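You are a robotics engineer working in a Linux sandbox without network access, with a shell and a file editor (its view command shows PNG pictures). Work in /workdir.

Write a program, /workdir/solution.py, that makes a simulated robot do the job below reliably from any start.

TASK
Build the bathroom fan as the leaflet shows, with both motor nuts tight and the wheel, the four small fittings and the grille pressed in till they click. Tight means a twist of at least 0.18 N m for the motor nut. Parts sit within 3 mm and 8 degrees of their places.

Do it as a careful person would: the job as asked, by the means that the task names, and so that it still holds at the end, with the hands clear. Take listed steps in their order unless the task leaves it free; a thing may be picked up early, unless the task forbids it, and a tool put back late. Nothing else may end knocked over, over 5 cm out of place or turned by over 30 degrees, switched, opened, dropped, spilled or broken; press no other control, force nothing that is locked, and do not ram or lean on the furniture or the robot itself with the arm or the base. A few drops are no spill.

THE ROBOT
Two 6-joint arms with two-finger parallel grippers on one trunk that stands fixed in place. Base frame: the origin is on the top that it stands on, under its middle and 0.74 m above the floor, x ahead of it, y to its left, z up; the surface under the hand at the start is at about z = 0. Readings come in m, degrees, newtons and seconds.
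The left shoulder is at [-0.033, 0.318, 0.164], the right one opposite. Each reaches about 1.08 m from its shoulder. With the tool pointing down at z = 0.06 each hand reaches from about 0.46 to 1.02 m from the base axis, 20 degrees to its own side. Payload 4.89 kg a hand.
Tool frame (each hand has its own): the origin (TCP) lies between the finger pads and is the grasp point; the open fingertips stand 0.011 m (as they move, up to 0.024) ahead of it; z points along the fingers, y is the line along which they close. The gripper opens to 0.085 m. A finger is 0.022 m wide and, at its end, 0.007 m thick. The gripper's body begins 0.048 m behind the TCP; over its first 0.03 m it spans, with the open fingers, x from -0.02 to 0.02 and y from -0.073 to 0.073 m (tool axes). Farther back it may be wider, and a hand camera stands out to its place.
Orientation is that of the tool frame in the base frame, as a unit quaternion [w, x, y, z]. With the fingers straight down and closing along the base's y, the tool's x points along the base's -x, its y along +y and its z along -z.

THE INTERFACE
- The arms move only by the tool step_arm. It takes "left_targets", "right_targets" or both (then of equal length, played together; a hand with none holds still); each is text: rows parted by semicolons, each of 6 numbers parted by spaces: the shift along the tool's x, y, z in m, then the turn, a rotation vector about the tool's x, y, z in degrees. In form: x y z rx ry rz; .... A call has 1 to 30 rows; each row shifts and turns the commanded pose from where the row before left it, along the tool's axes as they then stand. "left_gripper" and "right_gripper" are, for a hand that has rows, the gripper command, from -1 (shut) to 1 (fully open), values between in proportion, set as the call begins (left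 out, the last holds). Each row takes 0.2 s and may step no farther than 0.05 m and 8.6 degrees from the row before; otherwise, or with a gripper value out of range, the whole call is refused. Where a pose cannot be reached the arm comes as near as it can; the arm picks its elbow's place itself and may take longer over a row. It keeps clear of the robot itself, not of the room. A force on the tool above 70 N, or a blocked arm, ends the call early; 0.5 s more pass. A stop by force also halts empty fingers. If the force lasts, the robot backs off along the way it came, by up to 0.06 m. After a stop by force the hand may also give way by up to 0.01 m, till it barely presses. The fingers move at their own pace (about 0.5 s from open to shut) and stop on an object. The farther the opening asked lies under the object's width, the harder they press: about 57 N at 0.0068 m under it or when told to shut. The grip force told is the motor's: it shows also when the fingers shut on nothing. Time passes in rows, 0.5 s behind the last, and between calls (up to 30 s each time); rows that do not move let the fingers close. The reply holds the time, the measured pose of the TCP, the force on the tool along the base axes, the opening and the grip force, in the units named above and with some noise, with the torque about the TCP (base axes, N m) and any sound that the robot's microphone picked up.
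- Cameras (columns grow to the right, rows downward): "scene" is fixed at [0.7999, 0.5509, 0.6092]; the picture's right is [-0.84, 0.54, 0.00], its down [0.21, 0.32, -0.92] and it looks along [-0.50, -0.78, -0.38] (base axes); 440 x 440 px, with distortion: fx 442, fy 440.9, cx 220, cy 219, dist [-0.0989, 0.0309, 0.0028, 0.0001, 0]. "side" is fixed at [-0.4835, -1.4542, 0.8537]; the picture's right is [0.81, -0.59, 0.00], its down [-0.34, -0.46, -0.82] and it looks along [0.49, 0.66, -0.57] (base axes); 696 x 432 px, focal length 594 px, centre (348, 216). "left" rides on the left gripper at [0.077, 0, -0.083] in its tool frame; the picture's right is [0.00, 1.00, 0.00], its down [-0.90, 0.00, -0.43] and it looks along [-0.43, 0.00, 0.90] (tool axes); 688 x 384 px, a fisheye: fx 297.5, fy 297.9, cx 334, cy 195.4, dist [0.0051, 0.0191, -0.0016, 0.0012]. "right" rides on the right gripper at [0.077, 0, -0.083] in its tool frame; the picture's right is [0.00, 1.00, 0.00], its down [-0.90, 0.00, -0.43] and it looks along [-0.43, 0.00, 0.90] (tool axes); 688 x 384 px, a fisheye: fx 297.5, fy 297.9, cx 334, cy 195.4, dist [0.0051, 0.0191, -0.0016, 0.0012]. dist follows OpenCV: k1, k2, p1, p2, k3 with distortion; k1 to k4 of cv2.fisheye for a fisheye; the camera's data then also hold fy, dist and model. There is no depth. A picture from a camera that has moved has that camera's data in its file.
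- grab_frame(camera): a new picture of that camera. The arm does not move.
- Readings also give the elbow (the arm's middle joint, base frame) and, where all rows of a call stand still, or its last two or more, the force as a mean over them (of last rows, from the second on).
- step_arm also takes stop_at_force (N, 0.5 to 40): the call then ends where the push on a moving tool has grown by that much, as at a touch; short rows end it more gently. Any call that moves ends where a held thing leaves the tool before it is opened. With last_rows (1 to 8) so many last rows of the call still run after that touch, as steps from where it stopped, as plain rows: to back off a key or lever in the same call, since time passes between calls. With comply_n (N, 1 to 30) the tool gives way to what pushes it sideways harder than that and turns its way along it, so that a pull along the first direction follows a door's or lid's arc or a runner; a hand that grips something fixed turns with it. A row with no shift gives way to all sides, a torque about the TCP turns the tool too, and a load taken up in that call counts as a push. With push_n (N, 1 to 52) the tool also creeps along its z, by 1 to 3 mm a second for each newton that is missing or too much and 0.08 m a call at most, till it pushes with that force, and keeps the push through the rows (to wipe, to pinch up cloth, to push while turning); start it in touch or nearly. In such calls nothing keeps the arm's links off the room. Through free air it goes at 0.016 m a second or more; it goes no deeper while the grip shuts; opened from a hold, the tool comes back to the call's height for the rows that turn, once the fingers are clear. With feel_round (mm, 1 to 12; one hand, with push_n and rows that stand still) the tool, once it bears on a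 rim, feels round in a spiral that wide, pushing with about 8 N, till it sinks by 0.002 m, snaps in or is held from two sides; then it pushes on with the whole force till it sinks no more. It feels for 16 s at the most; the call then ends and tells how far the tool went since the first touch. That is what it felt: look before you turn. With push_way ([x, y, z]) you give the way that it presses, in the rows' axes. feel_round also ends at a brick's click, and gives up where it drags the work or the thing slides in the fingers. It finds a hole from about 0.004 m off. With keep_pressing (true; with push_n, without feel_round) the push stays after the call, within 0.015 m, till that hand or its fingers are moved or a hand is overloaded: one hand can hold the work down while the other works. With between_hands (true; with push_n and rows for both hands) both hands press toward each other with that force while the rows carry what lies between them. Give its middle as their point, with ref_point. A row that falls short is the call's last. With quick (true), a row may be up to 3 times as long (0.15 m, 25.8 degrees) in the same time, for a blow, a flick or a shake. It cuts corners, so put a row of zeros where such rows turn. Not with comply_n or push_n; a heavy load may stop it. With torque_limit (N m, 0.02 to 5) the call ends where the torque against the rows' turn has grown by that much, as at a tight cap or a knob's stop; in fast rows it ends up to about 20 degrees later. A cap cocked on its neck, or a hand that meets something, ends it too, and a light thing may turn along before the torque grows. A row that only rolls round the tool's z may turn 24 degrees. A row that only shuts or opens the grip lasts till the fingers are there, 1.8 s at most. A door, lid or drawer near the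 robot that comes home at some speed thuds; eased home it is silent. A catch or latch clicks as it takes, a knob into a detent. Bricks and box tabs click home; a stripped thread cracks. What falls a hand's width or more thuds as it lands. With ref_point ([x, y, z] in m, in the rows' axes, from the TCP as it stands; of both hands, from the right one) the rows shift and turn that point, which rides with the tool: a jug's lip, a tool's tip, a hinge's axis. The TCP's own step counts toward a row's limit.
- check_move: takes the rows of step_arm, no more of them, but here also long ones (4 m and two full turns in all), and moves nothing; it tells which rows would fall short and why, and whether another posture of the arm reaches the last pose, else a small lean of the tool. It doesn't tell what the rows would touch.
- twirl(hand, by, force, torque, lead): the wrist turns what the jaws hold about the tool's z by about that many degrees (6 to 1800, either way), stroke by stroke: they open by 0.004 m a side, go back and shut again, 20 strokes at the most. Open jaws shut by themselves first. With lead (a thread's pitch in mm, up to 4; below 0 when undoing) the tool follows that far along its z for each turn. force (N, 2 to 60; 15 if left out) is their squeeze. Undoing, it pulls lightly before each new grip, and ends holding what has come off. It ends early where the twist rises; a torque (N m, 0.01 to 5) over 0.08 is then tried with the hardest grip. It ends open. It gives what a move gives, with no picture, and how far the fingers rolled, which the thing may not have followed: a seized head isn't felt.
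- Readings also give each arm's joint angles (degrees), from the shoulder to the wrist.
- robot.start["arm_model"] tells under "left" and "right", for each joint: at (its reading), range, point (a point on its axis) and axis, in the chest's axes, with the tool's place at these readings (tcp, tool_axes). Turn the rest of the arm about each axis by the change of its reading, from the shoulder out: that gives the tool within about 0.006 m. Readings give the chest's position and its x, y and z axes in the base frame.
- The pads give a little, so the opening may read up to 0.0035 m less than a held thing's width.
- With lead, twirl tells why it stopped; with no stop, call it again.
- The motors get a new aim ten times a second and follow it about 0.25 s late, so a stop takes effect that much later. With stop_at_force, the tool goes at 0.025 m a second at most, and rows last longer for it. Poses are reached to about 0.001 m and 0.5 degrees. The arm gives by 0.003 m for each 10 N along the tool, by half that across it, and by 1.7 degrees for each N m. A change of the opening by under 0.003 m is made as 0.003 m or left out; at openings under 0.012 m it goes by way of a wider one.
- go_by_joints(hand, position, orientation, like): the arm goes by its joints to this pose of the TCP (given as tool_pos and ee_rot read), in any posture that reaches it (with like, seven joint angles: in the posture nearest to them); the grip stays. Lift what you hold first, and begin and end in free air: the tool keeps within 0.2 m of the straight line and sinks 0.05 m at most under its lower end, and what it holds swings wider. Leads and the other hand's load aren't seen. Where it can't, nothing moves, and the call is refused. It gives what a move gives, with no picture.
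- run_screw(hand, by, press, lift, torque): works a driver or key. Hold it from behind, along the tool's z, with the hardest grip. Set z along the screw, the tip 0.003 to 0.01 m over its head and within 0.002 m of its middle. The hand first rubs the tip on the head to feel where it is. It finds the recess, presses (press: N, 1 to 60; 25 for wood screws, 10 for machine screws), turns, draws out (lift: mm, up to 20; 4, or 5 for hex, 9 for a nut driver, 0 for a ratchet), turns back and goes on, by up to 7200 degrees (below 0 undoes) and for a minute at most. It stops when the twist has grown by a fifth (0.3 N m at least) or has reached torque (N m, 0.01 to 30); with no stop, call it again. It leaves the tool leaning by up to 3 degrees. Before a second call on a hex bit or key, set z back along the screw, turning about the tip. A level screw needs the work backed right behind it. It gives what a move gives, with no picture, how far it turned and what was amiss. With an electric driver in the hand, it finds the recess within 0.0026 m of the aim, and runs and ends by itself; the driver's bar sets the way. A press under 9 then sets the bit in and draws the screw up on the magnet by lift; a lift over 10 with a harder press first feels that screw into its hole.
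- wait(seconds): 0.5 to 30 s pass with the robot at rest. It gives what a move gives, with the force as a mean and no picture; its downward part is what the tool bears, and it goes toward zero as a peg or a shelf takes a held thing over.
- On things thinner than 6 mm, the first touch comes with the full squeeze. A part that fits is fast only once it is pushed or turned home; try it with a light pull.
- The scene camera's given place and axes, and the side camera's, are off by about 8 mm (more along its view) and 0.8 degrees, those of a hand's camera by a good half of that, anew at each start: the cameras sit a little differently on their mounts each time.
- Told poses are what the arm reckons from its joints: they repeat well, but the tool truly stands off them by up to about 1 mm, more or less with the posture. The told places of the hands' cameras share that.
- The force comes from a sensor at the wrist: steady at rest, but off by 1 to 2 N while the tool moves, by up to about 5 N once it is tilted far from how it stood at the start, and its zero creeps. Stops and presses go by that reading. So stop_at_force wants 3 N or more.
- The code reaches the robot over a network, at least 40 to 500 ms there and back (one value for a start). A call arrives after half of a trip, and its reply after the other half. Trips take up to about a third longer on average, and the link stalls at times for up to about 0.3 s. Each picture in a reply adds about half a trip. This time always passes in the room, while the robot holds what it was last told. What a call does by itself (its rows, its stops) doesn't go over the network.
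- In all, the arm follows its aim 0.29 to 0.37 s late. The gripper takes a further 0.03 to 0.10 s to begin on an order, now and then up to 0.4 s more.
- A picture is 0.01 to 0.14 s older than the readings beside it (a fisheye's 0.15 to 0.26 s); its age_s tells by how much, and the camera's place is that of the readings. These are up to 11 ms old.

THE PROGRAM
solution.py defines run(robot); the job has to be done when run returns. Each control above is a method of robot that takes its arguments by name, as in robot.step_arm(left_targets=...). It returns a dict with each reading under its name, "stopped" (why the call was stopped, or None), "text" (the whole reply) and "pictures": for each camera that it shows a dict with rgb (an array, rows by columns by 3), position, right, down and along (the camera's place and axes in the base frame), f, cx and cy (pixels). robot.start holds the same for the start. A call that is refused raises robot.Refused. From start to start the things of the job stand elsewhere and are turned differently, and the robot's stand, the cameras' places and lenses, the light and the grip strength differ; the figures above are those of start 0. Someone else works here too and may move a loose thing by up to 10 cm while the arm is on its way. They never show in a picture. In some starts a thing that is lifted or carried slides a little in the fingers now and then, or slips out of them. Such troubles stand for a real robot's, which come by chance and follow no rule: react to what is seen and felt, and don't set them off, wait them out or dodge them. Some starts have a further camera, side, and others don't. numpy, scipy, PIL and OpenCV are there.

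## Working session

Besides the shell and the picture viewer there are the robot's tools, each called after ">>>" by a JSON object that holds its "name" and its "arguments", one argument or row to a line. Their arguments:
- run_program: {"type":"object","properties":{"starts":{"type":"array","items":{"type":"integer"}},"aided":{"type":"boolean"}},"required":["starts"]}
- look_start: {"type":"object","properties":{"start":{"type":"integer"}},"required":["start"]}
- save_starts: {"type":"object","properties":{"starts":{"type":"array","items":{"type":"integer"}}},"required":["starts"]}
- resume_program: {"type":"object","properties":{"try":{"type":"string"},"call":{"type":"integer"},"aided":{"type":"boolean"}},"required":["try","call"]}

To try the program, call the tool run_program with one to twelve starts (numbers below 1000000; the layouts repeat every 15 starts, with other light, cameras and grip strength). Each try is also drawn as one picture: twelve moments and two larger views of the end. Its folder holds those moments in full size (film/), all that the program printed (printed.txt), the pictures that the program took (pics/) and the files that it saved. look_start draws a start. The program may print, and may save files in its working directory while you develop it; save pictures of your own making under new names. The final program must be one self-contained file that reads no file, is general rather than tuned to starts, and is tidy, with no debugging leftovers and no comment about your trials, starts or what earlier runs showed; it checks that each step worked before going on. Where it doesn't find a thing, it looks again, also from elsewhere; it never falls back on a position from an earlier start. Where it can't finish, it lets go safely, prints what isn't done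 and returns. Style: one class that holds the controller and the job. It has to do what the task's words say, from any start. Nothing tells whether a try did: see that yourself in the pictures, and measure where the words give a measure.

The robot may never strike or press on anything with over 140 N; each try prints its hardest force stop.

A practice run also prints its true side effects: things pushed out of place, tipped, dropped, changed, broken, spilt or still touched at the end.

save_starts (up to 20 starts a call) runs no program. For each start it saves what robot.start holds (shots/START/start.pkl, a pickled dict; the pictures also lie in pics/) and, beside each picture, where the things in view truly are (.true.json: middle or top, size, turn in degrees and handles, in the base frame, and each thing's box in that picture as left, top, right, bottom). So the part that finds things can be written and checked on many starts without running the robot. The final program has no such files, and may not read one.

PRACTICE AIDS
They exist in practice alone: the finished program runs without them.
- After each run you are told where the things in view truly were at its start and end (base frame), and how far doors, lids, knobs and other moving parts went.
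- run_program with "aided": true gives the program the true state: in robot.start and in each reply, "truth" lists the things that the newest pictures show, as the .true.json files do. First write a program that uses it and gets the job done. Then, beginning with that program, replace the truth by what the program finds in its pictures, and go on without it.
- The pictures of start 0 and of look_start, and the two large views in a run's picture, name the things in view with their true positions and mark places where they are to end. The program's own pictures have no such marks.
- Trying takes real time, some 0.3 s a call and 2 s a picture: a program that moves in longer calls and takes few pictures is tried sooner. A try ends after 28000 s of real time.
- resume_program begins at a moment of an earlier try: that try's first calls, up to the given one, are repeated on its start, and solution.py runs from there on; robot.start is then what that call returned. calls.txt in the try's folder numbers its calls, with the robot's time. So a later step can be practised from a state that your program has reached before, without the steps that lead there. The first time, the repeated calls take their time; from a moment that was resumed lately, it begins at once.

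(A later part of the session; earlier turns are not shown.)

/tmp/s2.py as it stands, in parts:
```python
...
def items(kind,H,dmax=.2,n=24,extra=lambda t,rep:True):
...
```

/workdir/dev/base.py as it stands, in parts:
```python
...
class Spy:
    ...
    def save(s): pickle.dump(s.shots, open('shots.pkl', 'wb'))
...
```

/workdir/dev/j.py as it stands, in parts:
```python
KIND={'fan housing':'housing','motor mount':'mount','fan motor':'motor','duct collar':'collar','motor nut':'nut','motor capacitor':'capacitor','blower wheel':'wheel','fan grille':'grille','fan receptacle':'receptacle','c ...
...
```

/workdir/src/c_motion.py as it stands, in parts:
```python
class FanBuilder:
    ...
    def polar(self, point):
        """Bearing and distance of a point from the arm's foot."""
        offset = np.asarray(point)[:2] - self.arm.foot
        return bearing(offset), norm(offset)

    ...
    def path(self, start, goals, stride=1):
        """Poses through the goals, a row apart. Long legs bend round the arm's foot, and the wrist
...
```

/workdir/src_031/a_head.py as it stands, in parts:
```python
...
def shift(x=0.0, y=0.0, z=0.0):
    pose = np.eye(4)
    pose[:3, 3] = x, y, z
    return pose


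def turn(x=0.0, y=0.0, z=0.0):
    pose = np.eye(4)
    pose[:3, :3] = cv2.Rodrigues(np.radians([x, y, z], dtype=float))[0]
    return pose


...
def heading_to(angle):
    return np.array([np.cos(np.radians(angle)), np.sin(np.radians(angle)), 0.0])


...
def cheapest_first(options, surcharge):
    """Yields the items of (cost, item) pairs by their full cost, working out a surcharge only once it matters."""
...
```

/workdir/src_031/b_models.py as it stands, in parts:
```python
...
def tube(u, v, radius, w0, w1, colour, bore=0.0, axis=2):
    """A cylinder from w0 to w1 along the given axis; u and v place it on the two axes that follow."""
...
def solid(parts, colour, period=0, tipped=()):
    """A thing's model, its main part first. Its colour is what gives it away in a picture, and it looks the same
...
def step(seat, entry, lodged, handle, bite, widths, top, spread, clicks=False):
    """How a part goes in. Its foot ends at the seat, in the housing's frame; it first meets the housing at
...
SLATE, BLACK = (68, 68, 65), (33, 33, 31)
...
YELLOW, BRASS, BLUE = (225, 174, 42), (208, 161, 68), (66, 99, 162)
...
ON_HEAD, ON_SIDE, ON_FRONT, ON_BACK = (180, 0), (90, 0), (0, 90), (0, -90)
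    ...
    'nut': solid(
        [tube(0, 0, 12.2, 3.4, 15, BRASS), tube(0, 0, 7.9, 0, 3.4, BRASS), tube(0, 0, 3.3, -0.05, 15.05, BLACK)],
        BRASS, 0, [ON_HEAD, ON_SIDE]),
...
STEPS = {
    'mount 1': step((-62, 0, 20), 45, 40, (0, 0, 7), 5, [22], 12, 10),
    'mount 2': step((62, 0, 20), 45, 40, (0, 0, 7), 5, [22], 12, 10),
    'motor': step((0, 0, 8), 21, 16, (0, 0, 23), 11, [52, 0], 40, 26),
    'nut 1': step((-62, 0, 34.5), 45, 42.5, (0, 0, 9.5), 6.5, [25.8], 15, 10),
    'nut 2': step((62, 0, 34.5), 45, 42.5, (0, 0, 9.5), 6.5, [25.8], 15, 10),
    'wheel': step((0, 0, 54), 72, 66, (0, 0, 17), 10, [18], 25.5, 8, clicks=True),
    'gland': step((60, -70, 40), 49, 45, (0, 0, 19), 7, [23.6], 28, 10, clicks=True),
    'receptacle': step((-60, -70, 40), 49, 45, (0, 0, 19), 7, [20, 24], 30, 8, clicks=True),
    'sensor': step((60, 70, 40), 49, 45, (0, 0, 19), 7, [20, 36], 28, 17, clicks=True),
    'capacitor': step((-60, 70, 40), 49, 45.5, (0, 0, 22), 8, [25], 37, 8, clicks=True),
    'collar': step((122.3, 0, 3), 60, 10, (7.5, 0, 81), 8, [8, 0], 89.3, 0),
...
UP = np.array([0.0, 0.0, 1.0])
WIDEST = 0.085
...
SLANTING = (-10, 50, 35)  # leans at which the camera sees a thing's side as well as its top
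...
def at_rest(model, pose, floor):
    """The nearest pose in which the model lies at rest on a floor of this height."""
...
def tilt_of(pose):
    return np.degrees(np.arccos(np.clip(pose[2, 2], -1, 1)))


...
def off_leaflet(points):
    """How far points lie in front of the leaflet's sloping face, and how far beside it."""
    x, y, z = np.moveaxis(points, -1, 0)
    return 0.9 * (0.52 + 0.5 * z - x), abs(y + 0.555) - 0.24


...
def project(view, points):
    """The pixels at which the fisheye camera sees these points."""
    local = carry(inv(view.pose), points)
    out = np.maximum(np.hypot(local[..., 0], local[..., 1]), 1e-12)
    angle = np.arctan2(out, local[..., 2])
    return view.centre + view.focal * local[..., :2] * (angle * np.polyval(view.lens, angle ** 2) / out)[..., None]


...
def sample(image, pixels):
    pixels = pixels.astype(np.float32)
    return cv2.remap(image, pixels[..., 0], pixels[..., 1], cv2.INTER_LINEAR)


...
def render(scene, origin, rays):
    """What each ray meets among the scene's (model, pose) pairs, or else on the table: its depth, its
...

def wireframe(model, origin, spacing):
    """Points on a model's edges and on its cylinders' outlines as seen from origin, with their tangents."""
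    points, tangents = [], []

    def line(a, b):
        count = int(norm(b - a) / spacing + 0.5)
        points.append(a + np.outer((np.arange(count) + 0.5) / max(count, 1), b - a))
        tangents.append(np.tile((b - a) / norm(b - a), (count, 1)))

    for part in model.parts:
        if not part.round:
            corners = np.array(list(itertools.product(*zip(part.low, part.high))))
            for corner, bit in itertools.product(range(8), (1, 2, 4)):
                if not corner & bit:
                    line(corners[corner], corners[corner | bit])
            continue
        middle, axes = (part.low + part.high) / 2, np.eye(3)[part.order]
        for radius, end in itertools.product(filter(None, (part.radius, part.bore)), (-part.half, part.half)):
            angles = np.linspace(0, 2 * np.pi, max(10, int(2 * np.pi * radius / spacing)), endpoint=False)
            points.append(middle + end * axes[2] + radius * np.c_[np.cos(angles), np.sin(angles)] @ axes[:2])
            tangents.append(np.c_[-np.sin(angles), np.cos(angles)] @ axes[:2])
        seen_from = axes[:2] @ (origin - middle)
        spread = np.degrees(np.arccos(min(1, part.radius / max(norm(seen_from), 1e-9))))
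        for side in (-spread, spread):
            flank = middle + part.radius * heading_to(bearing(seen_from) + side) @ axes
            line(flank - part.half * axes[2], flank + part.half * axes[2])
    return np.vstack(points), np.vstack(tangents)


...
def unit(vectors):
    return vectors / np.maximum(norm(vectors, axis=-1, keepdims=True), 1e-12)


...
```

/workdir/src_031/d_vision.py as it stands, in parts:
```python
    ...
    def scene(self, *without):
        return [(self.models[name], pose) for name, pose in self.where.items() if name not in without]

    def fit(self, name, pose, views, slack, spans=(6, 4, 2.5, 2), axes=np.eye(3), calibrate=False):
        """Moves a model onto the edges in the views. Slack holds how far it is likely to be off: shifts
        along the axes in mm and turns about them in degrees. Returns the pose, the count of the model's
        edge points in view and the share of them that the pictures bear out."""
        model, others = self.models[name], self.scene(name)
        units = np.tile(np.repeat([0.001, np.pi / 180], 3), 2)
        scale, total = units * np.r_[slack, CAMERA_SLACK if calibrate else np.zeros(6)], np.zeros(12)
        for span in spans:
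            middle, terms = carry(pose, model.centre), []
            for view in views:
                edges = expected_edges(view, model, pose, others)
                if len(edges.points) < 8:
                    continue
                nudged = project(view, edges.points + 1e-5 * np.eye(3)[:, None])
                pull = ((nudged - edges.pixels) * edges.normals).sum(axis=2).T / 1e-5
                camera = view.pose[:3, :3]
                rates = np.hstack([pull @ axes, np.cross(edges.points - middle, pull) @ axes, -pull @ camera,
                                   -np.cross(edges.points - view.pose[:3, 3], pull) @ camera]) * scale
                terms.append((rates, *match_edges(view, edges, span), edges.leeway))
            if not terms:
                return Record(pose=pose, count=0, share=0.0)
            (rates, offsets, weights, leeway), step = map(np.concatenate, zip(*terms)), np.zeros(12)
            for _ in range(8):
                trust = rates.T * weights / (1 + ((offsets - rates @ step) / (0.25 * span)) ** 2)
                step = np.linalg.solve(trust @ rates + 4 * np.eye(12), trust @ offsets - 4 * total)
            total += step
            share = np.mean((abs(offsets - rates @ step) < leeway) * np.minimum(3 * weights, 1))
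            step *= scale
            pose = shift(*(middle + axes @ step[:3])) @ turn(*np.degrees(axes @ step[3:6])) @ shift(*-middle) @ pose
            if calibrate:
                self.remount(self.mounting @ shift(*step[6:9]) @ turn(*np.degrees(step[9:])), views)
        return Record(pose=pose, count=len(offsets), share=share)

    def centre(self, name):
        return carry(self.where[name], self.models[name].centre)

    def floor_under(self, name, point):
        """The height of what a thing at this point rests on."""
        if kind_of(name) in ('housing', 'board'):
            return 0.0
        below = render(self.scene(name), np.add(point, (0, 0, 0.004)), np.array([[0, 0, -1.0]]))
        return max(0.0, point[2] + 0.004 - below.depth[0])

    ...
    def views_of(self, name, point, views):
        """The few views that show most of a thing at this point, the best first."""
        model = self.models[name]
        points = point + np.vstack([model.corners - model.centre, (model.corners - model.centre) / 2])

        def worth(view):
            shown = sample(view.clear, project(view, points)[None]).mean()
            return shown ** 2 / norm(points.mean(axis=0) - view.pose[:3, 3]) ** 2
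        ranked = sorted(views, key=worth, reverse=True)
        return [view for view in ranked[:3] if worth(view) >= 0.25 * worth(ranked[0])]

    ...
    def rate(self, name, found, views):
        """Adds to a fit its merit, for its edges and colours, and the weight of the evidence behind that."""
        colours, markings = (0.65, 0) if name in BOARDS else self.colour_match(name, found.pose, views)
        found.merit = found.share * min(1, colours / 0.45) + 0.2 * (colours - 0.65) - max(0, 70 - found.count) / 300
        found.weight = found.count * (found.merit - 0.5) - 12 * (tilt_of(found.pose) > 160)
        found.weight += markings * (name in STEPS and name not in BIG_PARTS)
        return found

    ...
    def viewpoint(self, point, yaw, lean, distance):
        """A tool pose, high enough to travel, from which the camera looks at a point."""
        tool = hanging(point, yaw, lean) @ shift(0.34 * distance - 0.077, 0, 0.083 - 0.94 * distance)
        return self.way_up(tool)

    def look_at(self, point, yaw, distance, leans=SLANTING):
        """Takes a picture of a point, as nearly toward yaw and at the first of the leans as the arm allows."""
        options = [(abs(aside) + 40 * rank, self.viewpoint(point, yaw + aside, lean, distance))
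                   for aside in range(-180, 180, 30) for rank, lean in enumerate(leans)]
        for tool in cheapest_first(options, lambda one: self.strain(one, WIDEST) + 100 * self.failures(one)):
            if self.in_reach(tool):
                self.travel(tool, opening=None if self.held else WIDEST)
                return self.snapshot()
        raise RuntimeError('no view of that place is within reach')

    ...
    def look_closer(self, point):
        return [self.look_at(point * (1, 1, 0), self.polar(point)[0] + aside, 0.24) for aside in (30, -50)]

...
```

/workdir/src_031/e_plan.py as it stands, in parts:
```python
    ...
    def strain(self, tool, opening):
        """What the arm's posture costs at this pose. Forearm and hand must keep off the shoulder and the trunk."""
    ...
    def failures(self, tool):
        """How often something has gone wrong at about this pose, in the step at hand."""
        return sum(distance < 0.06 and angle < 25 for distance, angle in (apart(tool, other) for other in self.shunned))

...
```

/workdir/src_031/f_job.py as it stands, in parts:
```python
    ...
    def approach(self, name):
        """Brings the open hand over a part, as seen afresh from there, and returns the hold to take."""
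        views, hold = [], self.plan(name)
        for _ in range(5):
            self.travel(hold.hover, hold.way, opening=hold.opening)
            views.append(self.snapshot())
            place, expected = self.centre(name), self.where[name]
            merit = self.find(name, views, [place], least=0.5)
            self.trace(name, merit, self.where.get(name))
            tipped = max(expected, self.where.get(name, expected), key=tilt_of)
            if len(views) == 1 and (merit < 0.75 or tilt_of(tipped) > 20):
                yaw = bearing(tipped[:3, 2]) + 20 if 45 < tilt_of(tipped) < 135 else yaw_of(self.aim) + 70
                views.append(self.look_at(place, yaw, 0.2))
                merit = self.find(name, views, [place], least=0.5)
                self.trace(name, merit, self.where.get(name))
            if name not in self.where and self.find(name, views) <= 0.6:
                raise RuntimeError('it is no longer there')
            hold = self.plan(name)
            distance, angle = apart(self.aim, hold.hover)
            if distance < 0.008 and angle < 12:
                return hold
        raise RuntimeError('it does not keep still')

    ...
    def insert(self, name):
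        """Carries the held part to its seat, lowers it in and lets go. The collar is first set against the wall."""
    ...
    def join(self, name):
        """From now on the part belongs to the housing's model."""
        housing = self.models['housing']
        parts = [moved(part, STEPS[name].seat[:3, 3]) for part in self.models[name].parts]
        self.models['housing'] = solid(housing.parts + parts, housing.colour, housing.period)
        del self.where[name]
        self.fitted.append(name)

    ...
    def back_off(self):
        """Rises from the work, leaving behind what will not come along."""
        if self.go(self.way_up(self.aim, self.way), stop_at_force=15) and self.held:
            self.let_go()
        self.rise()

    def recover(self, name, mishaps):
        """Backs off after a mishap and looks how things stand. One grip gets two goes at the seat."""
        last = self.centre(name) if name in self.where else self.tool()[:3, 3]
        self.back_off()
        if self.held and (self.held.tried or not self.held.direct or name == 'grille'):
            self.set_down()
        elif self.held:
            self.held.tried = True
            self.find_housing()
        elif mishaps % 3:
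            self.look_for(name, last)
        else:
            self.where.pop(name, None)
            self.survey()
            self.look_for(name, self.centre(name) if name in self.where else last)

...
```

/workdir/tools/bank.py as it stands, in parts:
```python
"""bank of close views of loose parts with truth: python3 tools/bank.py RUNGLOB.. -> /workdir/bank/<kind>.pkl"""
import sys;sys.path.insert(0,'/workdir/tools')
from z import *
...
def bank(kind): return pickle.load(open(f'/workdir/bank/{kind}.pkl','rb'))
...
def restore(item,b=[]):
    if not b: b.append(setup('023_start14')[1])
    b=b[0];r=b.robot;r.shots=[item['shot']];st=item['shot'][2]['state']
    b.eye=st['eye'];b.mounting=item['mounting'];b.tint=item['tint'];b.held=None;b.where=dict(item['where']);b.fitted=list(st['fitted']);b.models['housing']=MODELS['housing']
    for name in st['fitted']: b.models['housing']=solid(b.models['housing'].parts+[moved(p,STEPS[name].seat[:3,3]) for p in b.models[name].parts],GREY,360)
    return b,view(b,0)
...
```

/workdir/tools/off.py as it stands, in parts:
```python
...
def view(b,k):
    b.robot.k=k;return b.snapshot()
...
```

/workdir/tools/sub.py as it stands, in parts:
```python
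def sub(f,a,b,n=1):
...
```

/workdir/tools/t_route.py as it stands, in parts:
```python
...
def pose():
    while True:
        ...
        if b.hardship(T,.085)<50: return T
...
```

View /workdir/view/a.png

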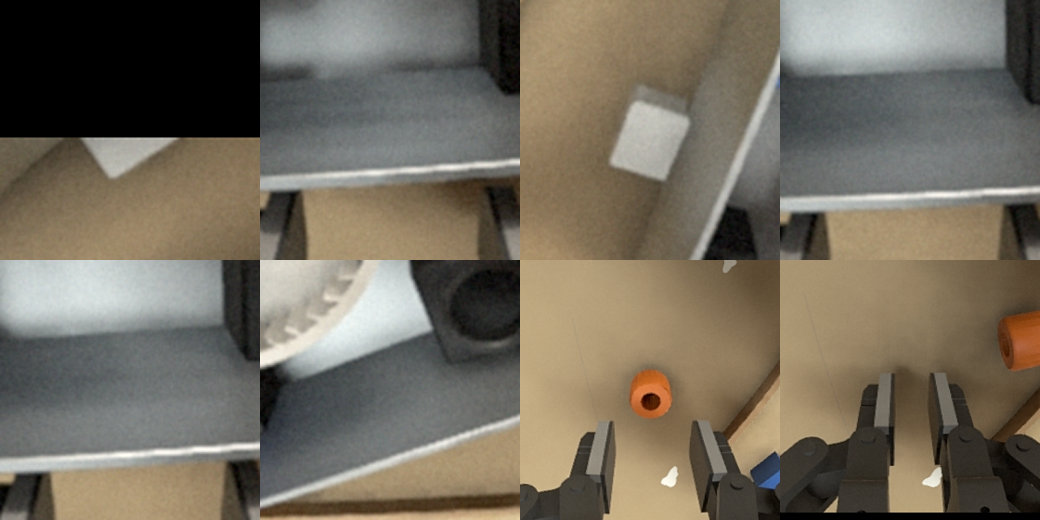

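```bash
cd /workdir && cat tools/sub.py && cat > /tmp/e1.py <<'EOF'
import sys;sys.path.insert(0,'/workdir/tools')
from sub import *
sub('b_models',"abs(y + 0.555) - 0.24","abs(y + 0.54) - 0.3")
sub('b_models','''def wireframe(model''','''def in_sight(scene, origin, points):
    """Which of the points the scene's things leave in sight from origin."""
    return render(scene, origin, unit(points - origin)).depth > norm(points - origin, axis=1) - 0.004


def wireframe(model''')
sub('d_vision','''        model = self.models[name]
        points = point + np.vstack([model.corners - model.centre, (model.corners - model.centre) / 2])

        def worth(view):
            shown = sample(view.clear, project(view, points)[None]).mean()
            return shown ** 2 / norm(points.mean(axis=0) - view.pose[:3, 3]) ** 2
''','''        model, scene = self.models[name], self.scene(name) if name in STEPS else []
        points = point + np.vstack([model.corners - model.centre, (model.corners - model.centre) / 2])

        def worth(view):
            shown = sample(view.clear, project(view, points)[None]).mean()
            shown *= 0.15 + in_sight(scene, view.pose[:3, 3], points[points[:, 2] > point[2]]).mean()
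            return shown ** 2 / norm(point - view.pose[:3, 3]) ** 2
''')
sub('d_vision','''    def look_at(self, point, yaw, distance, leans=SLANTING):
        """Takes a picture of a point, as nearly toward yaw and at the first of the leans as the arm allows."""
        options = [(abs(aside) + 40 * rank, self.viewpoint(point, yaw + aside, lean, distance))
                   for aside in range(-180, 180, 30) for rank, lean in enumerate(leans)]
        for tool in cheapest_first(options, lambda one: self.strain(one, WIDEST) + 100 * self.failures(one)):
''','''    def look_at(self, point, yaw, distance, leans=SLANTING, past=()):
        """Takes a picture of a point, as nearly toward yaw and at the first of the leans as the arm allows,
        and as the things allow that it has to look past."""
        options = [(abs(aside) + 40 * rank, self.viewpoint(point, yaw + aside, lean, distance))
                   for aside in range(-180, 180, 30) for rank, lean in enumerate(leans)]
        patch = point + 0.01 * np.array([heading_to(angle) + UP for angle in range(0, 360, 45)])

        def surcharge(tool):
            hidden = 1 - in_sight(past, (tool @ self.eye)[:3, 3], patch).mean()
            return self.strain(tool, WIDEST) + 100 * self.failures(tool) + 300 * hidden
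        for tool in cheapest_first(options, surcharge):
''')
sub('d_vision','''        return [self.look_at(point * (1, 1, 0), self.polar(point)[0] + aside, 0.24) for aside in (30, -50)]''',
'''        return [self.look_at(point * (1, 1, 0), self.polar(point)[0] + aside, 0.24, past=self.scene())
                for aside in (30, -50)]''')
sub('f_job',"self.look_at(place, yaw, 0.2))","self.look_at(place, yaw, 0.2, past=self.scene(name)))")
sub('d_vision',"return Record(pose=pose, count=0, share=0.0)","return Record(pose=pose, count=0, share=0.0, absent=0)")
sub('d_vision',"return Record(pose=pose, count=len(offsets), share=share)","return Record(pose=pose, count=len(offsets), share=share, absent=np.sum(weights == 0))")
EOF
python3 /tmp/e1.py
grep -h -A0 ">> left\|>> touch\|=====" runs/02[2-5]_start*/log.txt runs/031_start*/log.txt | awk '/=====/{n=$2} />> left/{L[n]=L[n]" "sprintf("%.1f",$3*1000)} END{for(k in L) print k, L[k]}' | python3 -c "
import sys,collections
for l in sys.stdin:
    k,*v=l.split();c=collections.Counter(round(float(x)*2)/2 for x in v);print(k,sorted(c.items()))"
(OMP_NUM_THREADS=1 python3 tools/bank.py '020_start*' '022_start*' '023_start*' '024_start*' '025_start*' '031_start*')
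```

```text
def sub(f,a,b,n=1):
    f='/workdir/'+f;t=open(f).read();assert a in t,(f,a);open(f,'w').write(t.replace(a,b) if n==0 else t.replace(a,b,n))
def between(f,a,b,new):
    f='/workdir/'+f;t=open(f).read();i=t.index(a);j=t.index(b,i) if b else len(t);open(f,'w').write(t[:i]+new+t[j:])
gland [(-0.5, 5), (0.0, 8), (0.5, 7), (1.0, 11), (1.5, 17), (2.0, 2)]
capacitor [(-0.5, 6), (0.0, 11), (0.5, 9), (1.5, 1), (3.0, 2), (3.5, 2), (4.0, 7), (4.5, 2), (5.0, 6), (5.5, 4)]
wheel [(1.0, 21), (1.5, 23), (2.0, 2), (4.5, 1), (9.5, 1), (10.0, 1), (11.0, 1)]
nut [(3.0, 1), (5.0, 1), (5.5, 14), (6.0, 56), (6.5, 29), (7.0, 3)]
grille [(1.5, 15), (2.0, 23), (2.5, 7), (3.0, 1), (6.5, 1)]
motor [(-0.5, 6), (0.0, 23), (0.5, 12), (1.0, 4), (1.5, 2), (2.0, 2), (2.5, 1), (3.0, 2), (3.5, 1), (4.0, 1), (5.0, 1)]
sensor [(0.5, 3), (1.0, 3), (1.5, 2), (2.0, 17), (2.5, 18), (3.0, 1), (3.5, 2), (4.0, 1), (4.5, 1)]
mount [(-4.5, 1), (-3.5, 1), (-3.0, 1), (-1.5, 3), (-1.0, 20), (-0.5, 27), (0.0, 18), (0.5, 2), (2.0, 1), (4.0, 2), (4.5, 1), (5.0, 1), (6.5, 1), (7.5, 1), (8.0, 1), (8.5, 1), (10.0, 1), (11.5, 1), (12.0, 6), (12.5, 5), (13.0, 2), (13.5, 1), (14.0, 1), (14.5, 2), (15.0, 1), (16.0, 1), (16.5, 1), (17.0, 1), (17.5, 1), (18.5, 1), (19.5, 3)]
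collar [(-3.0, 1), (-2.0, 1), (-1.5, 1), (-0.5, 3), (0.0, 5), (0.5, 21), (1.0, 13), (1.5, 1), (27.5, 1)]
receptacle [(0.5, 1), (1.0, 6), (1.5, 4), (2.0, 10), (2.5, 12), (3.0, 6), (3.5, 7), (4.0, 2)]
mount 163 [0]
motor 77 [0]
gland 68 [0, 90]
receptacle 154 [0, 90, 180]
sensor 107 [0, 90]
capacitor 208 [0, 90, 180]
collar 181 [0, 90, 100]
nut 312 [0, 10, 30, 90, 110, 130, 180]
wheel 69 [0]Traceback (most recent call last):
  File "/tmp/e1.py", line 3, in <module>
    sub('b_models',"abs(y + 0.555) - 0.24","abs(y + 0.54) - 0.3")
    ~~~^^^^^^^^^^^^^^^^^^^^^^^^^^^^^^^^^^^^^^^^^^^^^^^^^^^^^^^^^^
  File "/workdir/tools/sub.py", line 2, in sub
    f='/workdir/'+f;t=open(f).read();assert a in t,(f,a);open(f,'w').write(t.replace(a,b) if n==0 else t.replace(a,b,n))
                      ~~~~^^^
FileNotFoundError: [Errno 2] No such file or directory: '/workdir/b_models'
```

```bash
cd /workdir && sed -i "s/sub('\([a-f]_[a-z]*\)'/sub('src\/\1.py'/" /tmp/e1.py && cat >> /tmp/e1.py <<'EOF'
for n in ("'gland': step((60, -70, 40)","'receptacle': step((-60, -70, 40)","'sensor': step((60, 70, 40)"): sub('src/b_models.py',n+", 49, 45,",n+", 49, 46.5,")
sub('src/b_models.py',"49, 45.5,","49, 47,")
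EOF
python3 /tmp/e1.py; cat tools/t_flip.py | head -40
```

```text
"""in-hand views (just after closing) of standing small parts: kept (truth) against flipped"""
import sys;sys.path.insert(0,'/workdir/tools')
from bank import *
def collect():
    out=[]
    for d in sorted(glob.glob('/workdir/runs/02[3-5]_*')):
        shots=pickle.load(open(d+'/shots.pkl','rb'))
        for n,p,rep in shots:
            st=rep.get('state')
            if not st or st['held'] or rep['right_grasp_force']<3: continue
            tool=camera_pose(p)@inv(st['eye'])
            for t in rep.get('truth',[]):
                k=KIND.get(t['name'])
                if k in('nut','gland','receptacle','sensor','capacitor') and norm(np.subtract(t['centre'],tool[:3,3]))<.035 and t['centre'][2]<.03 and abs(t.get('tilt',0)-90)>80:
                    names=[a for a in st['where'] if kind_of(a)==k and norm(carry(st['where'][a],MODELS[k].centre)-t['centre'])<.01]
                    if names: out.append(dict(run=d[14:],n=n,shot=(n,p,{**rep,'truth':None}),t=t,mounting=st['mounting'],tint=st['tint'],where=st['where'],name=names[0]))
    pickle.dump(out,open('/workdir/bank/inhand.pkl','wb'))
if not os.path.exists('/workdir/bank/inhand.pkl'): collect()
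if __name__=='__main__':
    R={}
    for it in bank('inhand'):
        b,v=restore(it);name=it['name'];m=b.models[name];P=b.where.pop(name)
        if abs(P[2,2])<.9: continue
        if abs(tilt_of(P)-it['t'].get('tilt',0))>90: P=at_rest(m,turned_over(m,P),bottom(m,P))
        axes=turn(z=yaw_of(v.tool))[:3,:3]
        k,f=[b.rate(name,b.fit(name,g,[v],(3,.6,.5,.5,.5,.5),(12,8,5,3,2),axes),[v]) for g in (P,at_rest(m,turned_over(m,P),bottom(m,P)))]
        R.setdefault(kind_of(name),[]).append((it['t'].get('tilt',0),180-tilt_of(v.tool),k.share,f.share,k.merit-f.merit,k.weight-f.weight))
    for kind,r in R.items():
        r=np.array(r);print(kind,len(r),'merit margin pct',np.percentile(r[:,4],[0,5,20,50]).round(2),'weight margin',np.percentile(r[:,5],[0,5,20,50]).round(0))
        print('   ',' '.join('(t%.0f lean%.0f %.2f %.2f dm%.2f dw%.0f)'%tuple(x) for x in r if x[4]<0.02 or x[5]<5 or x[0]>90))
```

```bash
cd /workdir && cat > tools/t_ends.py <<'EOF'
"""way-up evidence on bank views: python3 tools/t_ends.py KIND [radius bore]"""
import sys;sys.path.insert(0,'/workdir/tools')
from bank import *
kind=sys.argv[1];name={'nut':'nut 2'}.get(kind,kind)
items=[i for i in bank(kind) if min(i['t'].get('tilt',0),180-i['t'].get('tilt',0))<3]
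groups={}
for i in items: groups.setdefault((i['run'],tuple(np.round(np.array(i['t']['centre'])*100)),i['t'].get('tilt',0)>90),[]).append(i)
R=[]
for key,g in groups.items():
    vs=[restore(i)[1] for i in g];b=restore(g[0])[0];b.fitted=[]
    if len(sys.argv)>2:
        r,bore=map(float,sys.argv[2:4])
        b.models[name]=solid([tube(0,0,r,3.4,15,BRASS),tube(0,0,7.9,0,3.4,BRASS),tube(0,0,bore,-.05,15.05,BLACK)],BRASS,0,[ON_HEAD,ON_SIDE])
    m=b.models[name];t=g[0]['t'];c=np.array(t['centre'])
    sets=[[v] for v in vs]+[[vs[i],vs[i+1]] for i in range(len(vs)-1)]
    for s in sets:
        out=[]
        for rest in (m.rests[:2][::-1] if key[2] else m.rests[:2]):
            pose=at_rest(m,shift(*c)@turn(z=t['yaw'])@rest@shift(*-m.centre),b.floor_under(name,c))
            f=b.rate(name,b.fit(name,pose,s,(5,5,0,0,0,8),(5,3.5,2.5,2)),s)
            out+=[f.count,f.share,f.weight+12*(tilt_of(f.pose)>160),f.absent]
        slant=max(np.degrees(np.arccos(unit(v.pose[:3,3]-c)[2])) for v in s)
        R.append([key[2],len(s),slant]+out)
R=np.array(R,float);np.save(f'/tmp/ends_{"_".join(sys.argv[1:])}.npy',R)
print(sys.argv[1:],len(R),'share of truth',np.percentile(R[:,4],[1,10,50]).round(2))
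for up in (0,1):
  for n in (1,2):
    r=R[(R[:,0]==up)&(R[:,1]==n)]
    if len(r): print(' head' if up else ' foot',n,'views n=%d'%len(r),' | '.join('k%.1f '%k+str(np.percentile(r[:,5]-k*r[:,6]-r[:,9]+k*r[:,10],[0,2,10,50]).round(0)) for k in (0,.5,1,2)))
EOF
export OMP_NUM_THREADS=1; (python3 tools/t_ends.py nut; python3 tools/t_ends.py nut 12.2 3.0) > /tmp/o1 2>&1 & (python3 tools/t_ends.py nut 12.0 3.0; python3 tools/t_ends.py nut 12.4 3.0) > /tmp/o2 2>&1; wait; cat /tmp/o1 /tmp/o2
```

```text
['nut'] 367 share of truth [0.55 0.69 0.81]
 foot 1 views n=286 k0.0 [-13. -10.   2.  24.] | k0.5 [-13. -10.   2.  39.] | k1.0 [-13. -10.   3.  54.] | k2.0 [-13. -10.   3.  84.]
 foot 2 views n=69 k0.0 [-33. -28.   2.  49.] | k0.5 [-17. -14.  17.  73.] | k1.0 [-4. -0. 22. 99.] | k2.0 [  1.  12.  41. 142.]
 head 1 views n=8 k0.0 [ 3.  3.  5. 26.] | k0.5 [ 3.  3.  5. 31.] | k1.0 [ 1.  1.  2. 35.] | k2.0 [-8. -6. -1. 43.]
 head 2 views n=4 k0.0 [35. 36. 39. 59.] | k0.5 [60. 60. 63. 83.] | k1.0 [ 72.  74.  83. 114.] | k2.0 [ 96. 100. 118. 176.]
['nut', '12.2', '3.0'] 367 share of truth [0.55 0.71 0.83]
 foot 1 views n=286 k0.0 [-13.  -4.   0.  25.] | k0.5 [-13.  -4.   0.  39.] | k1.0 [-13.  -4.   0.  54.] | k2.0 [-13.  -4.   1.  81.]
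 foot 2 views n=69 k0.0 [-26. -22.   2.  51.] | k0.5 [-13.  -9.  16.  73.] | k1.0 [-2.  2. 27. 99.] | k2.0 [  1.  14.  49. 148.]
 head 1 views n=8 k0.0 [-1. -1. -0. 23.] | k0.5 [-2. -2. -1. 26.] | k1.0 [-4. -4. -4. 30.] | k2.0 [-14. -14. -10.  37.]
 head 2 views n=4 k0.0 [33. 33. 34. 50.] | k0.5 [49. 50. 54. 77.] | k1.0 [ 60.  63.  73. 106.] | k2.0 [ 83.  88. 105. 164.]
['nut', '12.0', '3.0'] 367 share of truth [0.52 0.68 0.81]
 foot 1 views n=286 k0.0 [-6. -0.  3. 28.] | k0.5 [-6. -0.  4. 43.] | k1.0 [-6. -0.  5. 57.] | k2.0 [-6. -0.  4. 86.]
 foot 2 views n=69 k0.0 [-21.  -9.   2.  55.] | k0.5 [-5.  0. 18. 78.] | k1.0 [-1. 10. 31. 98.] | k2.0 [ -2.  21.  56. 150.]
 head 1 views n=8 k0.0 [-12. -11.  -6.   6.] | k0.5 [-13. -12. -10.   5.] | k1.0 [-14. -14. -14.   8.] | k2.0 [-24. -23. -18.  13.]
 head 2 views n=4 k0.0 [32. 32. 32. 43.] | k0.5 [48. 49. 52. 68.] | k1.0 [64. 65. 72. 91.] | k2.0 [ 96.  98. 105. 138.]
['nut', '12.4', '3.0'] 367 share of truth [0.49 0.67 0.77]
 foot 1 views n=286 k0.0 [-28. -25.  -3.  15.] | k0.5 [-28. -25.  -3.  30.] | k1.0 [-28. -25.  -3.  46.] | k2.0 [-29. -25.  -4.  74.]
 foot 2 views n=69 k0.0 [-31. -23.  -3.  39.] | k0.5 [-19. -11.   3.  62.] | k1.0 [-9. -5. 14. 82.] | k2.0 [-15.  15.  31. 133.]
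 head 1 views n=8 k0.0 [ 6.  7.  8. 28.] | k0.5 [ 7.  8. 11. 31.] | k1.0 [ 8.  9. 10. 34.] | k2.0 [ 3.  4.  8. 38.]
 head 2 views n=4 k0.0 [43. 44. 48. 64.] | k0.5 [53. 56. 65. 94.] | k1.0 [ 63.  67.  79. 123.] | k2.0 [ 83.  88. 108. 181.]
```

```bash
cd /workdir && export OMP_NUM_THREADS=1; (python3 tools/t_ends.py gland; python3 tools/t_ends.py capacitor) > /tmp/o1 2>&1 & (python3 tools/t_ends.py receptacle; python3 tools/t_ends.py sensor) > /tmp/o2 2>&1; wait; cat /tmp/o1 /tmp/o2; ls /tmp/v1.py && cat /tmp/v1.py
```

```text
['gland'] 67 share of truth [0.63 0.73 0.81]
 foot 1 views n=63 k0.0 [30. 33. 46. 54.] | k0.5 [51. 57. 64. 78.] | k1.0 [ 73.  76.  83. 100.] | k2.0 [111. 115. 119. 146.]
 foot 2 views n=4 k0.0 [ 77.  79.  87. 115.] | k0.5 [114. 117. 129. 165.] | k1.0 [150. 154. 168. 215.] | k2.0 [223. 228. 246. 315.]
['capacitor'] 101 share of truth [0.71 0.84 0.92]
 foot 1 views n=81 k0.0 [ -6.  -3.  56. 162.] | k0.5 [ -6.  -3.  56. 162.] | k1.0 [ -6.  -3.  56. 162.] | k2.0 [ -6.  -3.  56. 162.]
 foot 2 views n=19 k0.0 [ 60.  71. 129. 196.] | k0.5 [ 60.  71. 130. 206.] | k1.0 [ 60.  72. 130. 216.] | k2.0 [ 60.  73. 132. 228.]
 head 1 views n=1 k0.0 [228. 228. 228. 228.] | k0.5 [273. 273. 273. 273.] | k1.0 [318. 318. 318. 318.] | k2.0 [408. 408. 408. 408.]
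['receptacle'] 70 share of truth [0.62 0.77 0.93]
 foot 1 views n=63 k0.0 [11. 27. 32. 35.] | k0.5 [11. 27. 32. 35.] | k1.0 [10. 27. 32. 35.] | k2.0 [ 9. 27. 32. 35.]
 foot 2 views n=1 k0.0 [68. 68. 68. 68.] | k0.5 [68. 68. 68. 68.] | k1.0 [68. 68. 68. 68.] | k2.0 [68. 68. 68. 68.]
 head 1 views n=4 k0.0 [ 8.  8. 10. 23.] | k0.5 [20. 21. 23. 45.] | k1.0 [33. 33. 37. 67.] | k2.0 [ 58.  59.  64. 111.]
 head 2 views n=2 k0.0 [30. 31. 32. 42.] | k0.5 [64. 65. 68. 86.] | k1.0 [ 98.  99. 104. 129.] | k2.0 [166. 168. 176. 217.]
['sensor'] 78 share of truth [0.58 0.93 0.98]
 foot 1 views n=67 k0.0 [  0.  18. 161. 247.] | k0.5 [  0.  20. 168. 269.] | k1.0 [  0.  22. 175. 291.] | k2.0 [  0.  27. 177. 330.]
 foot 2 views n=11 k0.0 [167. 168. 169. 334.] | k0.5 [177. 177. 178. 363.] | k1.0 [184. 185. 188. 391.] | k2.0 [199. 201. 209. 448.]
/tmp/v1.py
"""find on pairs of bank views"""
import sys;sys.path.insert(0,'/workdir/tools')
from bank import *
import copy
for kind in sys.argv[1:]:
    B=bank(kind);G={};name=kind+' 1' if kind in('mount','nut') else kind
    for it in B: G.setdefault((it['run'],tuple(np.round(it['t']['centre'],3)),round(it['t'].get('tilt',0)/10)),[]).append(it)
    bad=0;n=0;ms=[]
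    for key,its in G.items():
        vs=[]
        for it in its[:3]: b,v=restore(it);vs.append(v)
        b.fitted=[];t=its[0]['t'];c=np.array(t['centre'])
        if len(vs)==1 and t.get('tilt',0)<10 and n%3: n+=1;continue
        m=b.find(name,vs[:2],[c+(.001,-.002,0)],least=0);n+=1
        if name not in b.where: print(kind,key,'none');continue
        e=b.centre(name)-c;tl=tilt_of(b.where[name]);ms.append(m)
        if m<.68 or norm(e)>.003 or abs(tl-t.get('tilt',0))>8: print(kind,its[0]['run'],[i['n'] for i in its[:2]],'merit %.2f'%m,f3(e),'tilt %.0f / %.0f'%(tl,t.get('tilt',0)),flush=True)
    print(kind,len(ms),np.percentile(ms,[0,10,50]).round(2))
```

```bash
cd /workdir && cp /tmp/v1.py tools/t_bank.py && python3 - <<'EOF'
import sys;sys.path.insert(0,'/workdir/tools')
from sub import *
sub('src/d_vision.py',"found.weight = found.count * (found.merit - 0.5) - 12 * (tilt_of(found.pose) > 160)","found.weight = found.count * (found.merit - 0.5) - found.absent - 12 * (tilt_of(found.pose) > 160)")
sub('src/d_vision.py',"""Returns the pose, the count of the model's
        edge points in view and the share of them that the pictures bear out.\"\"\"""","""Returns the pose, the count of the model's
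        edge points in view, the share of them that the pictures bear out and how many have no edge near them.\"\"\"""")
sub('src/b_models.py',"tube(0, 0, 3.3, -0.05, 15.05, BLACK)","tube(0, 0, 3, -0.05, 15.05, BLACK)")
sub('src/f_job.py',"""        last = self.centre(name) if name in self.where else self.tool()[:3, 3]
        self.back_off()""","""        last = self.centre(name) if name in self.where else self.tool()[:3, 3]
        self.shunned.append(self.aim.copy())
        self.back_off()""")
EOF
export OMP_NUM_THREADS=1; K="nut gland receptacle sensor capacitor collar mount motor wheel"; SRC=src_031 timeout 560 python3 tools/t_bank.py $K > /tmp/o1 2>&1 & timeout 560 python3 tools/t_bank.py $K > /tmp/o2 2>&1; wait; cat /tmp/o1; echo ------ new; cat /tmp/o2
```

```text
nut 020_start4 ['66', '81'] merit 0.81 [0.5 -2.3 -6.5] tilt 0 / 0
nut 022_start12 ['149'] merit 0.64 [1.1 0.7 -0.8] tilt 90 / 90
nut 022_start4 ['254', '262'] merit 0.64 [-0.3 -0.5 -0.5] tilt 0 / 0
nut 022_start9 ['198', '209'] merit 0.80 [-0.4 -0.4 -0.4] tilt 180 / 0
nut 022_start9 ['231'] merit 0.56 [-0.5 -0.2 -0.8] tilt 90 / 90
nut 023_start1 ['511'] merit 0.79 [0.9 2.2 -0.4] tilt 0 / 180
nut 023_start22 ['192', '200'] merit 0.63 [-0.0 0.2 0.5] tilt 35 / 30
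nut 024_start31 ['242'] merit 0.74 [2.6 -1.4 -0.8] tilt 90 / 90
nut 024_start35 ['32', '195'] merit 0.76 [0.8 3.1 -0.4] tilt 0 / 0
nut 025_start45 ['78', '130'] merit 0.65 [-1.1 -0.5 -0.4] tilt 0 / 0
nut 025_start48 ['222', '230'] merit 0.54 [1.6 -3.7 -1.8] tilt 90 / 134
nut 025_start48 ['272'] merit 0.68 [6.9 0.7 -3.8] tilt 90 / 111
nut 025_start50 ['32', '193'] merit 0.60 [-1.7 2.0 -0.4] tilt 0 / 0
nut 025_start52 ['197'] merit 0.63 [-0.0 4.5 2.2] tilt 90 / 30
nut 031_start87 ['67', '201'] merit 0.62 [0.3 0.8 -0.4] tilt 0 / 0
nut 119 [0.54 0.72 0.83]
gland 025_start45 ['360'] merit 0.59 [0.9 -0.3 -0.4] tilt 90 / 90
gland 031_start74 ['295', '307'] merit 0.67 [1.3 -0.3 -0.4] tilt 90 / 90
gland 26 [0.59 0.72 0.82]
receptacle 020_start2 ['146', '154'] merit 0.74 [-0.9 0.3 1.2] tilt 99 / 90
receptacle 020_start4 ['108', '161'] merit 0.67 [-1.7 0.2 -0.2] tilt 90 / 90
receptacle 023_start19 ['564', '572'] merit 0.63 [-0.8 -0.6 0.0] tilt 90 / 90
receptacle 023_start22 ['461'] merit 0.71 [-15.9 2.4 2.0] tilt 90 / 90
receptacle 023_start22 ['472', '487'] merit 0.67 [-0.9 1.0 0.0] tilt 180 / 180
receptacle 031_start87 ['734', '742'] merit 0.74 [-1.9 -0.1 3.0] tilt 108 / 90
receptacle 67 [0.63 0.74 0.87]
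sensor 47 [0.7  0.82 0.97]
capacitor 020_start12 ['570', '575'] merit 0.62 [0.2 -0.9 -0.4] tilt 90 / 90
capacitor 020_start4 ['207', '234'] merit 0.71 [-3.5 0.1 -0.4] tilt 90 / 90
capacitor 022_start0 ['405'] merit 0.77 [-2.7 3.5 0.6] tilt 90 / 90
capacitor 022_start2 ['414'] merit 0.67 [-3.1 0.5 0.6] tilt 90 / 90
capacitor 022_start2 ['439'] merit 0.66 [2.7 -2.8 0.6] tilt 90 / 90
capacitor 022_start4 ['446', '475'] merit 0.64 [-3.9 0.1 -0.4] tilt 90 / 90
capacitor 023_start12 ['626', '634'] merit 0.67 [0.4 -0.4 -0.4] tilt 90 / 90
capacitor 023_start17 ['432', '440'] merit 0.64 [-1.3 0.6 -0.4] tilt 90 / 90
capacitor 023_start19 ['675'] merit 0.48 [-3.0 0.6 0.6] tilt 90 / 90
capacitor 024_start30 ['417'] merit 0.94 [-1.2 3.8 0.6] tilt 90 / 90
capacitor 024_start31 ['615'] merit 0.79 [3.0 0.0 -0.4] tilt 90 / 90
capacitor 024_start31 ['630'] merit 0.81 [3.0 1.4 0.6] tilt 90 / 90
capacitor 024_start39 ['464', '493'] merit 0.58 [0.3 0.6 -0.4] tilt 90 / 90
capacitor 024_start39 ['508'] merit 0.76 [2.6 -1.8 0.6] tilt 90 / 90
capacitor 025_start44 ['369', '377'] merit 0.66 [0.5 0.3 -0.5] tilt 0 / 0
capacitor 025_start45 ['503', '511'] merit 0.66 [-0.7 0.1 -0.4] tilt 90 / 90
capacitor 025_start45 ['522'] merit 0.88 [-1.7 2.7 0.6] tilt 90 / 90
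capacitor 025_start46 ['434', '442'] merit 0.66 [-0.3 -0.2 -0.4] tilt 90 / 90
capacitor 025_start51 ['427', '435'] merit 0.61 [-0.5 -0.4 -0.4] tilt 90 / 90
capacitor 025_start51 ['443'] merit 0.88 [-3.1 -1.2 0.6] tilt 90 / 90
capacitor 031_start90 ['403'] merit 0.84 [-0.7 3.0 0.6] tilt 90 / 90
capacitor 96 [0.48 0.67 0.81]
collar 020_start12 ['584', '620'] merit 0.63 [1.2 -0.4 -0.5] tilt 0 / 0
collar 020_start12 ['634', '641'] merit 0.66 [0.4 0.5 -0.5] tilt 0 / 0
collar 020_start12 ['665', '769'] merit 0.34 [-5.9 9.7 -0.4] tilt 90 / 1
collar 020_start2 ['389'] merit 0.72 [-0.3 -0.6 -3.5] tilt 0 / 2
collar 020_start4 ['321'] merit 0.90 [-2.8 -0.1 -3.5] tilt 0 / 1
collar 020_start9 ['337', '382'] merit 0.59 [0.1 -0.5 6.4] tilt 0 / 1
collar ('020_start9', (np.float64(0.374), np.float64(-0.482), np.float64(0.048)), 0) none
collar 022_start2 ['512'] merit 0.21 [10.3 -15.3 -16.5] tilt 90 / 2
collar 022_start6 ['563'] merit 0.21 [-2.5 3.8 -0.5] tilt 90 / 2
collar 022_start7 ['515', '518'] merit 0.61 [-0.9 4.4 2.4] tilt 1 / 2
collar 023_start10 ['522'] merit 0.34 [18.9 7.3 -15.8] tilt 90 / 2
collar ('023_start14', (np.float64(0.406), np.float64(-0.67), np.float64(0.048)), 0) none
collar 023_start17 ['572', '606'] merit 0.34 [-4.5 -3.5 -0.4] tilt 90 / 2
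collar 023_start21 ['530'] merit 0.24 [-6.6 -10.9 1.8] tilt 90 / 2
collar 024_start30 ['489'] merit 0.39 [0.7 4.8 6.4] tilt 0 / 2
collar 024_start32 ['526', '529'] merit 0.35 [3.1 -1.2 -16.9] tilt 90 / 1
collar 024_start33 ['509'] merit 0.44 [1.0 -1.8 6.4] tilt 0 / 2
collar 024_start36 ['502'] merit 0.20 [-2.7 2.5 -0.5] tilt 90 / 1
collar 024_start37 ['560', '563'] merit 0.23 [-11.9 -8.2 2.6] tilt 90 / 2
collar ('024_start38', (np.float64(0.313), np.float64(-0.518), np.float64(0.048)), 0) none
collar 024_start39 ['575', '584'] merit 0.33 [3.4 2.8 -16.9] tilt 90 / 1
collar 024_start41 ['498'] merit 0.53 [12.7 37.2 -21.0] tilt 90 / 1
collar ('025_start44', (np.float64(0.404), np.float64(-0.673), np.float64(0.048)), 0) none
collar 025_start45 ['573', '580'] merit 0.68 [8.1 10.8 -1.5] tilt 94 / 86
collar 025_start45 ['646', '649'] merit 0.35 [-5.6 -14.0 -0.3] tilt 90 / 2
collar ('025_start46', (np.float64(0.373), np.float64(-0.731), np.float64(0.048)), 0) none
collar 025_start51 ['517'] merit 0.22 [-2.4 3.5 -0.3] tilt 90 / 1
------ new
nut 020_start4 ['66', '81'] merit 0.81 [0.6 -2.5 -6.5] tilt 0 / 0
nut 022_start12 ['149'] merit 0.65 [1.1 0.7 -0.8] tilt 90 / 90
nut 022_start14 ['1804'] merit 0.73 [-0.7 1.4 -0.4] tilt 0 / 180
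nut ('022_start9', (np.float64(0.024), np.float64(-0.091), np.float64(0.013)), 9) none
nut 023_start1 ['511'] merit 0.78 [0.9 2.3 -0.4] tilt 0 / 180
nut 023_start22 ['192', '200'] merit 0.60 [-0.0 0.6 0.5] tilt 35 / 30
nut 024_start31 ['242'] merit 0.74 [2.6 -1.5 -0.8] tilt 90 / 90
nut 024_start35 ['32', '195'] merit 0.77 [0.9 3.0 -0.4] tilt 0 / 0
nut 025_start48 ['222', '230'] merit 0.54 [1.5 -3.6 -1.8] tilt 90 / 134
nut 025_start48 ['272'] merit 0.67 [6.9 0.7 -3.8] tilt 90 / 111
nut 025_start50 ['32', '193'] merit 0.62 [-2.0 0.9 -0.4] tilt 0 / 0
nut 025_start52 ['197'] merit 0.67 [-0.0 4.6 2.2] tilt 90 / 30
nut 031_start87 ['67', '201'] merit 0.65 [0.4 1.0 -0.4] tilt 0 / 0
nut 118 [0.54 0.73 0.85]
gland 025_start45 ['360'] merit 0.59 [0.9 -0.3 -0.4] tilt 90 / 90
gland 031_start74 ['295', '307'] merit 0.67 [1.3 -0.3 -0.4] tilt 90 / 90
gland 26 [0.59 0.72 0.82]
receptacle 020_start4 ['108', '161'] merit 0.67 [-1.7 0.2 -0.2] tilt 90 / 90
receptacle 023_start19 ['564', '572'] merit 0.63 [-0.8 -0.6 0.0] tilt 90 / 90
receptacle 023_start22 ['461'] merit 0.71 [-15.9 2.4 2.0] tilt 90 / 90
receptacle 023_start22 ['472', '487'] merit 0.67 [-0.9 1.0 0.0] tilt 180 / 180
receptacle 031_start87 ['734', '742'] merit 0.73 [-1.7 -0.1 2.1] tilt 105 / 90
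receptacle 67 [0.63 0.74 0.87]
sensor 47 [0.7  0.82 0.97]
capacitor 020_start12 ['570', '575'] merit 0.62 [0.2 -0.9 -0.4] tilt 90 / 90
capacitor 020_start4 ['207', '234'] merit 0.71 [-3.5 0.1 -0.4] tilt 90 / 90
capacitor 022_start0 ['405'] merit 0.77 [-2.7 3.5 0.6] tilt 90 / 90
capacitor 022_start2 ['414'] merit 0.67 [-3.1 0.5 0.6] tilt 90 / 90
capacitor 022_start2 ['439'] merit 0.66 [2.7 -2.8 0.6] tilt 90 / 90
capacitor 022_start4 ['446', '475'] merit 0.64 [-4.0 0.1 -0.4] tilt 90 / 90
capacitor 023_start12 ['626', '634'] merit 0.67 [0.4 -0.4 -0.4] tilt 90 / 90
capacitor 023_start17 ['432', '440'] merit 0.64 [-1.3 0.6 -0.4] tilt 90 / 90
capacitor 023_start19 ['675'] merit 0.48 [-3.0 0.6 0.6] tilt 90 / 90
capacitor 024_start30 ['417'] merit 0.94 [-1.2 3.8 0.6] tilt 90 / 90
capacitor 024_start31 ['615'] merit 0.79 [3.0 0.0 -0.4] tilt 90 / 90
capacitor 024_start31 ['630'] merit 0.81 [3.0 1.4 0.6] tilt 90 / 90
capacitor 024_start39 ['464', '493'] merit 0.56 [1.4 -0.5 -0.9] tilt 98 / 90
capacitor 024_start39 ['508'] merit 0.76 [2.6 -1.8 0.6] tilt 90 / 90
capacitor 025_start44 ['369', '377'] merit 0.66 [0.5 0.3 -0.5] tilt 0 / 0
capacitor 025_start45 ['503', '511'] merit 0.66 [-0.7 0.1 -0.4] tilt 90 / 90
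capacitor 025_start45 ['522'] merit 0.88 [-1.7 2.7 0.6] tilt 90 / 90
capacitor 025_start46 ['434', '442'] merit 0.66 [-0.3 -0.2 -0.4] tilt 90 / 90
capacitor 025_start51 ['427', '435'] merit 0.61 [-0.5 -0.4 -0.4] tilt 90 / 90
capacitor 025_start51 ['443'] merit 0.88 [-3.1 -1.2 0.6] tilt 90 / 90
capacitor 031_start90 ['403'] merit 0.84 [-0.7 3.0 0.6] tilt 90 / 90
capacitor 96 [0.48 0.67 0.81]
collar 020_start12 ['584', '620'] merit 0.63 [1.2 -0.4 -0.5] tilt 0 / 0
collar 020_start12 ['634', '641'] merit 0.66 [0.4 0.5 -0.5] tilt 0 / 0
collar 020_start12 ['665', '769'] merit 0.34 [-5.9 9.7 -0.4] tilt 90 / 1
collar 020_start2 ['389'] merit 0.72 [-0.3 -0.6 -3.5] tilt 0 / 2
collar 020_start4 ['321'] merit 0.90 [-2.8 -0.1 -3.5] tilt 0 / 1
collar 020_start9 ['337', '382'] merit 0.59 [0.1 -0.5 6.4] tilt 0 / 1
collar ('020_start9', (np.float64(0.374), np.float64(-0.482), np.float64(0.048)), 0) none
collar 022_start2 ['512'] merit 0.21 [10.3 -15.3 -16.5] tilt 90 / 2
collar 022_start6 ['563'] merit 0.21 [-2.5 3.8 -0.5] tilt 90 / 2
collar 022_start7 ['515', '518'] merit 0.61 [-0.9 4.4 2.4] tilt 1 / 2
collar 023_start10 ['522'] merit 0.34 [18.9 7.3 -15.8] tilt 90 / 2
collar ('023_start14', (np.float64(0.406), np.float64(-0.67), np.float64(0.048)), 0) none
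collar 023_start17 ['572', '606'] merit 0.34 [-4.5 -3.5 -0.4] tilt 90 / 2
collar 023_start21 ['530'] merit 0.09 [-20.1 -2.6 -14.8] tilt 90 / 2
collar 024_start30 ['489'] merit 0.39 [0.7 4.8 6.4] tilt 0 / 2
collar 024_start32 ['526', '529'] merit 0.35 [3.1 -1.2 -16.9] tilt 90 / 1
collar 024_start33 ['509'] merit 0.44 [1.0 -1.8 6.4] tilt 0 / 2
collar ('024_start36', (np.float64(0.255), np.float64(-0.549), np.float64(0.048)), 0) none
collar 024_start37 ['560', '563'] merit 0.23 [-11.9 -8.2 2.6] tilt 90 / 2
collar ('024_start38', (np.float64(0.313), np.float64(-0.518), np.float64(0.048)), 0) none
collar 024_start39 ['575', '584'] merit 0.33 [3.4 2.8 -16.9] tilt 90 / 1
collar 024_start41 ['498'] merit 0.53 [12.7 37.2 -21.0] tilt 90 / 1
collar ('025_start44', (np.float64(0.404), np.float64(-0.673), np.float64(0.048)), 0) none
collar 025_start45 ['573', '580'] merit 0.68 [8.1 10.8 -1.5] tilt 94 / 86
collar 025_start45 ['646', '649'] merit 0.28 [-10.8 -13.2 1.1] tilt 90 / 2
collar ('025_start46', (np.float64(0.373), np.float64(-0.731), np.float64(0.048)), 0) none
collar 025_start51 ['517'] merit 0.13 [-19.1 -2.6 -16.0] tilt 90 / 1
collar 025_start52 ['678', '681'] merit 0.48 [-4.4 -2.2 -0.5] tilt 90 / 2
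```

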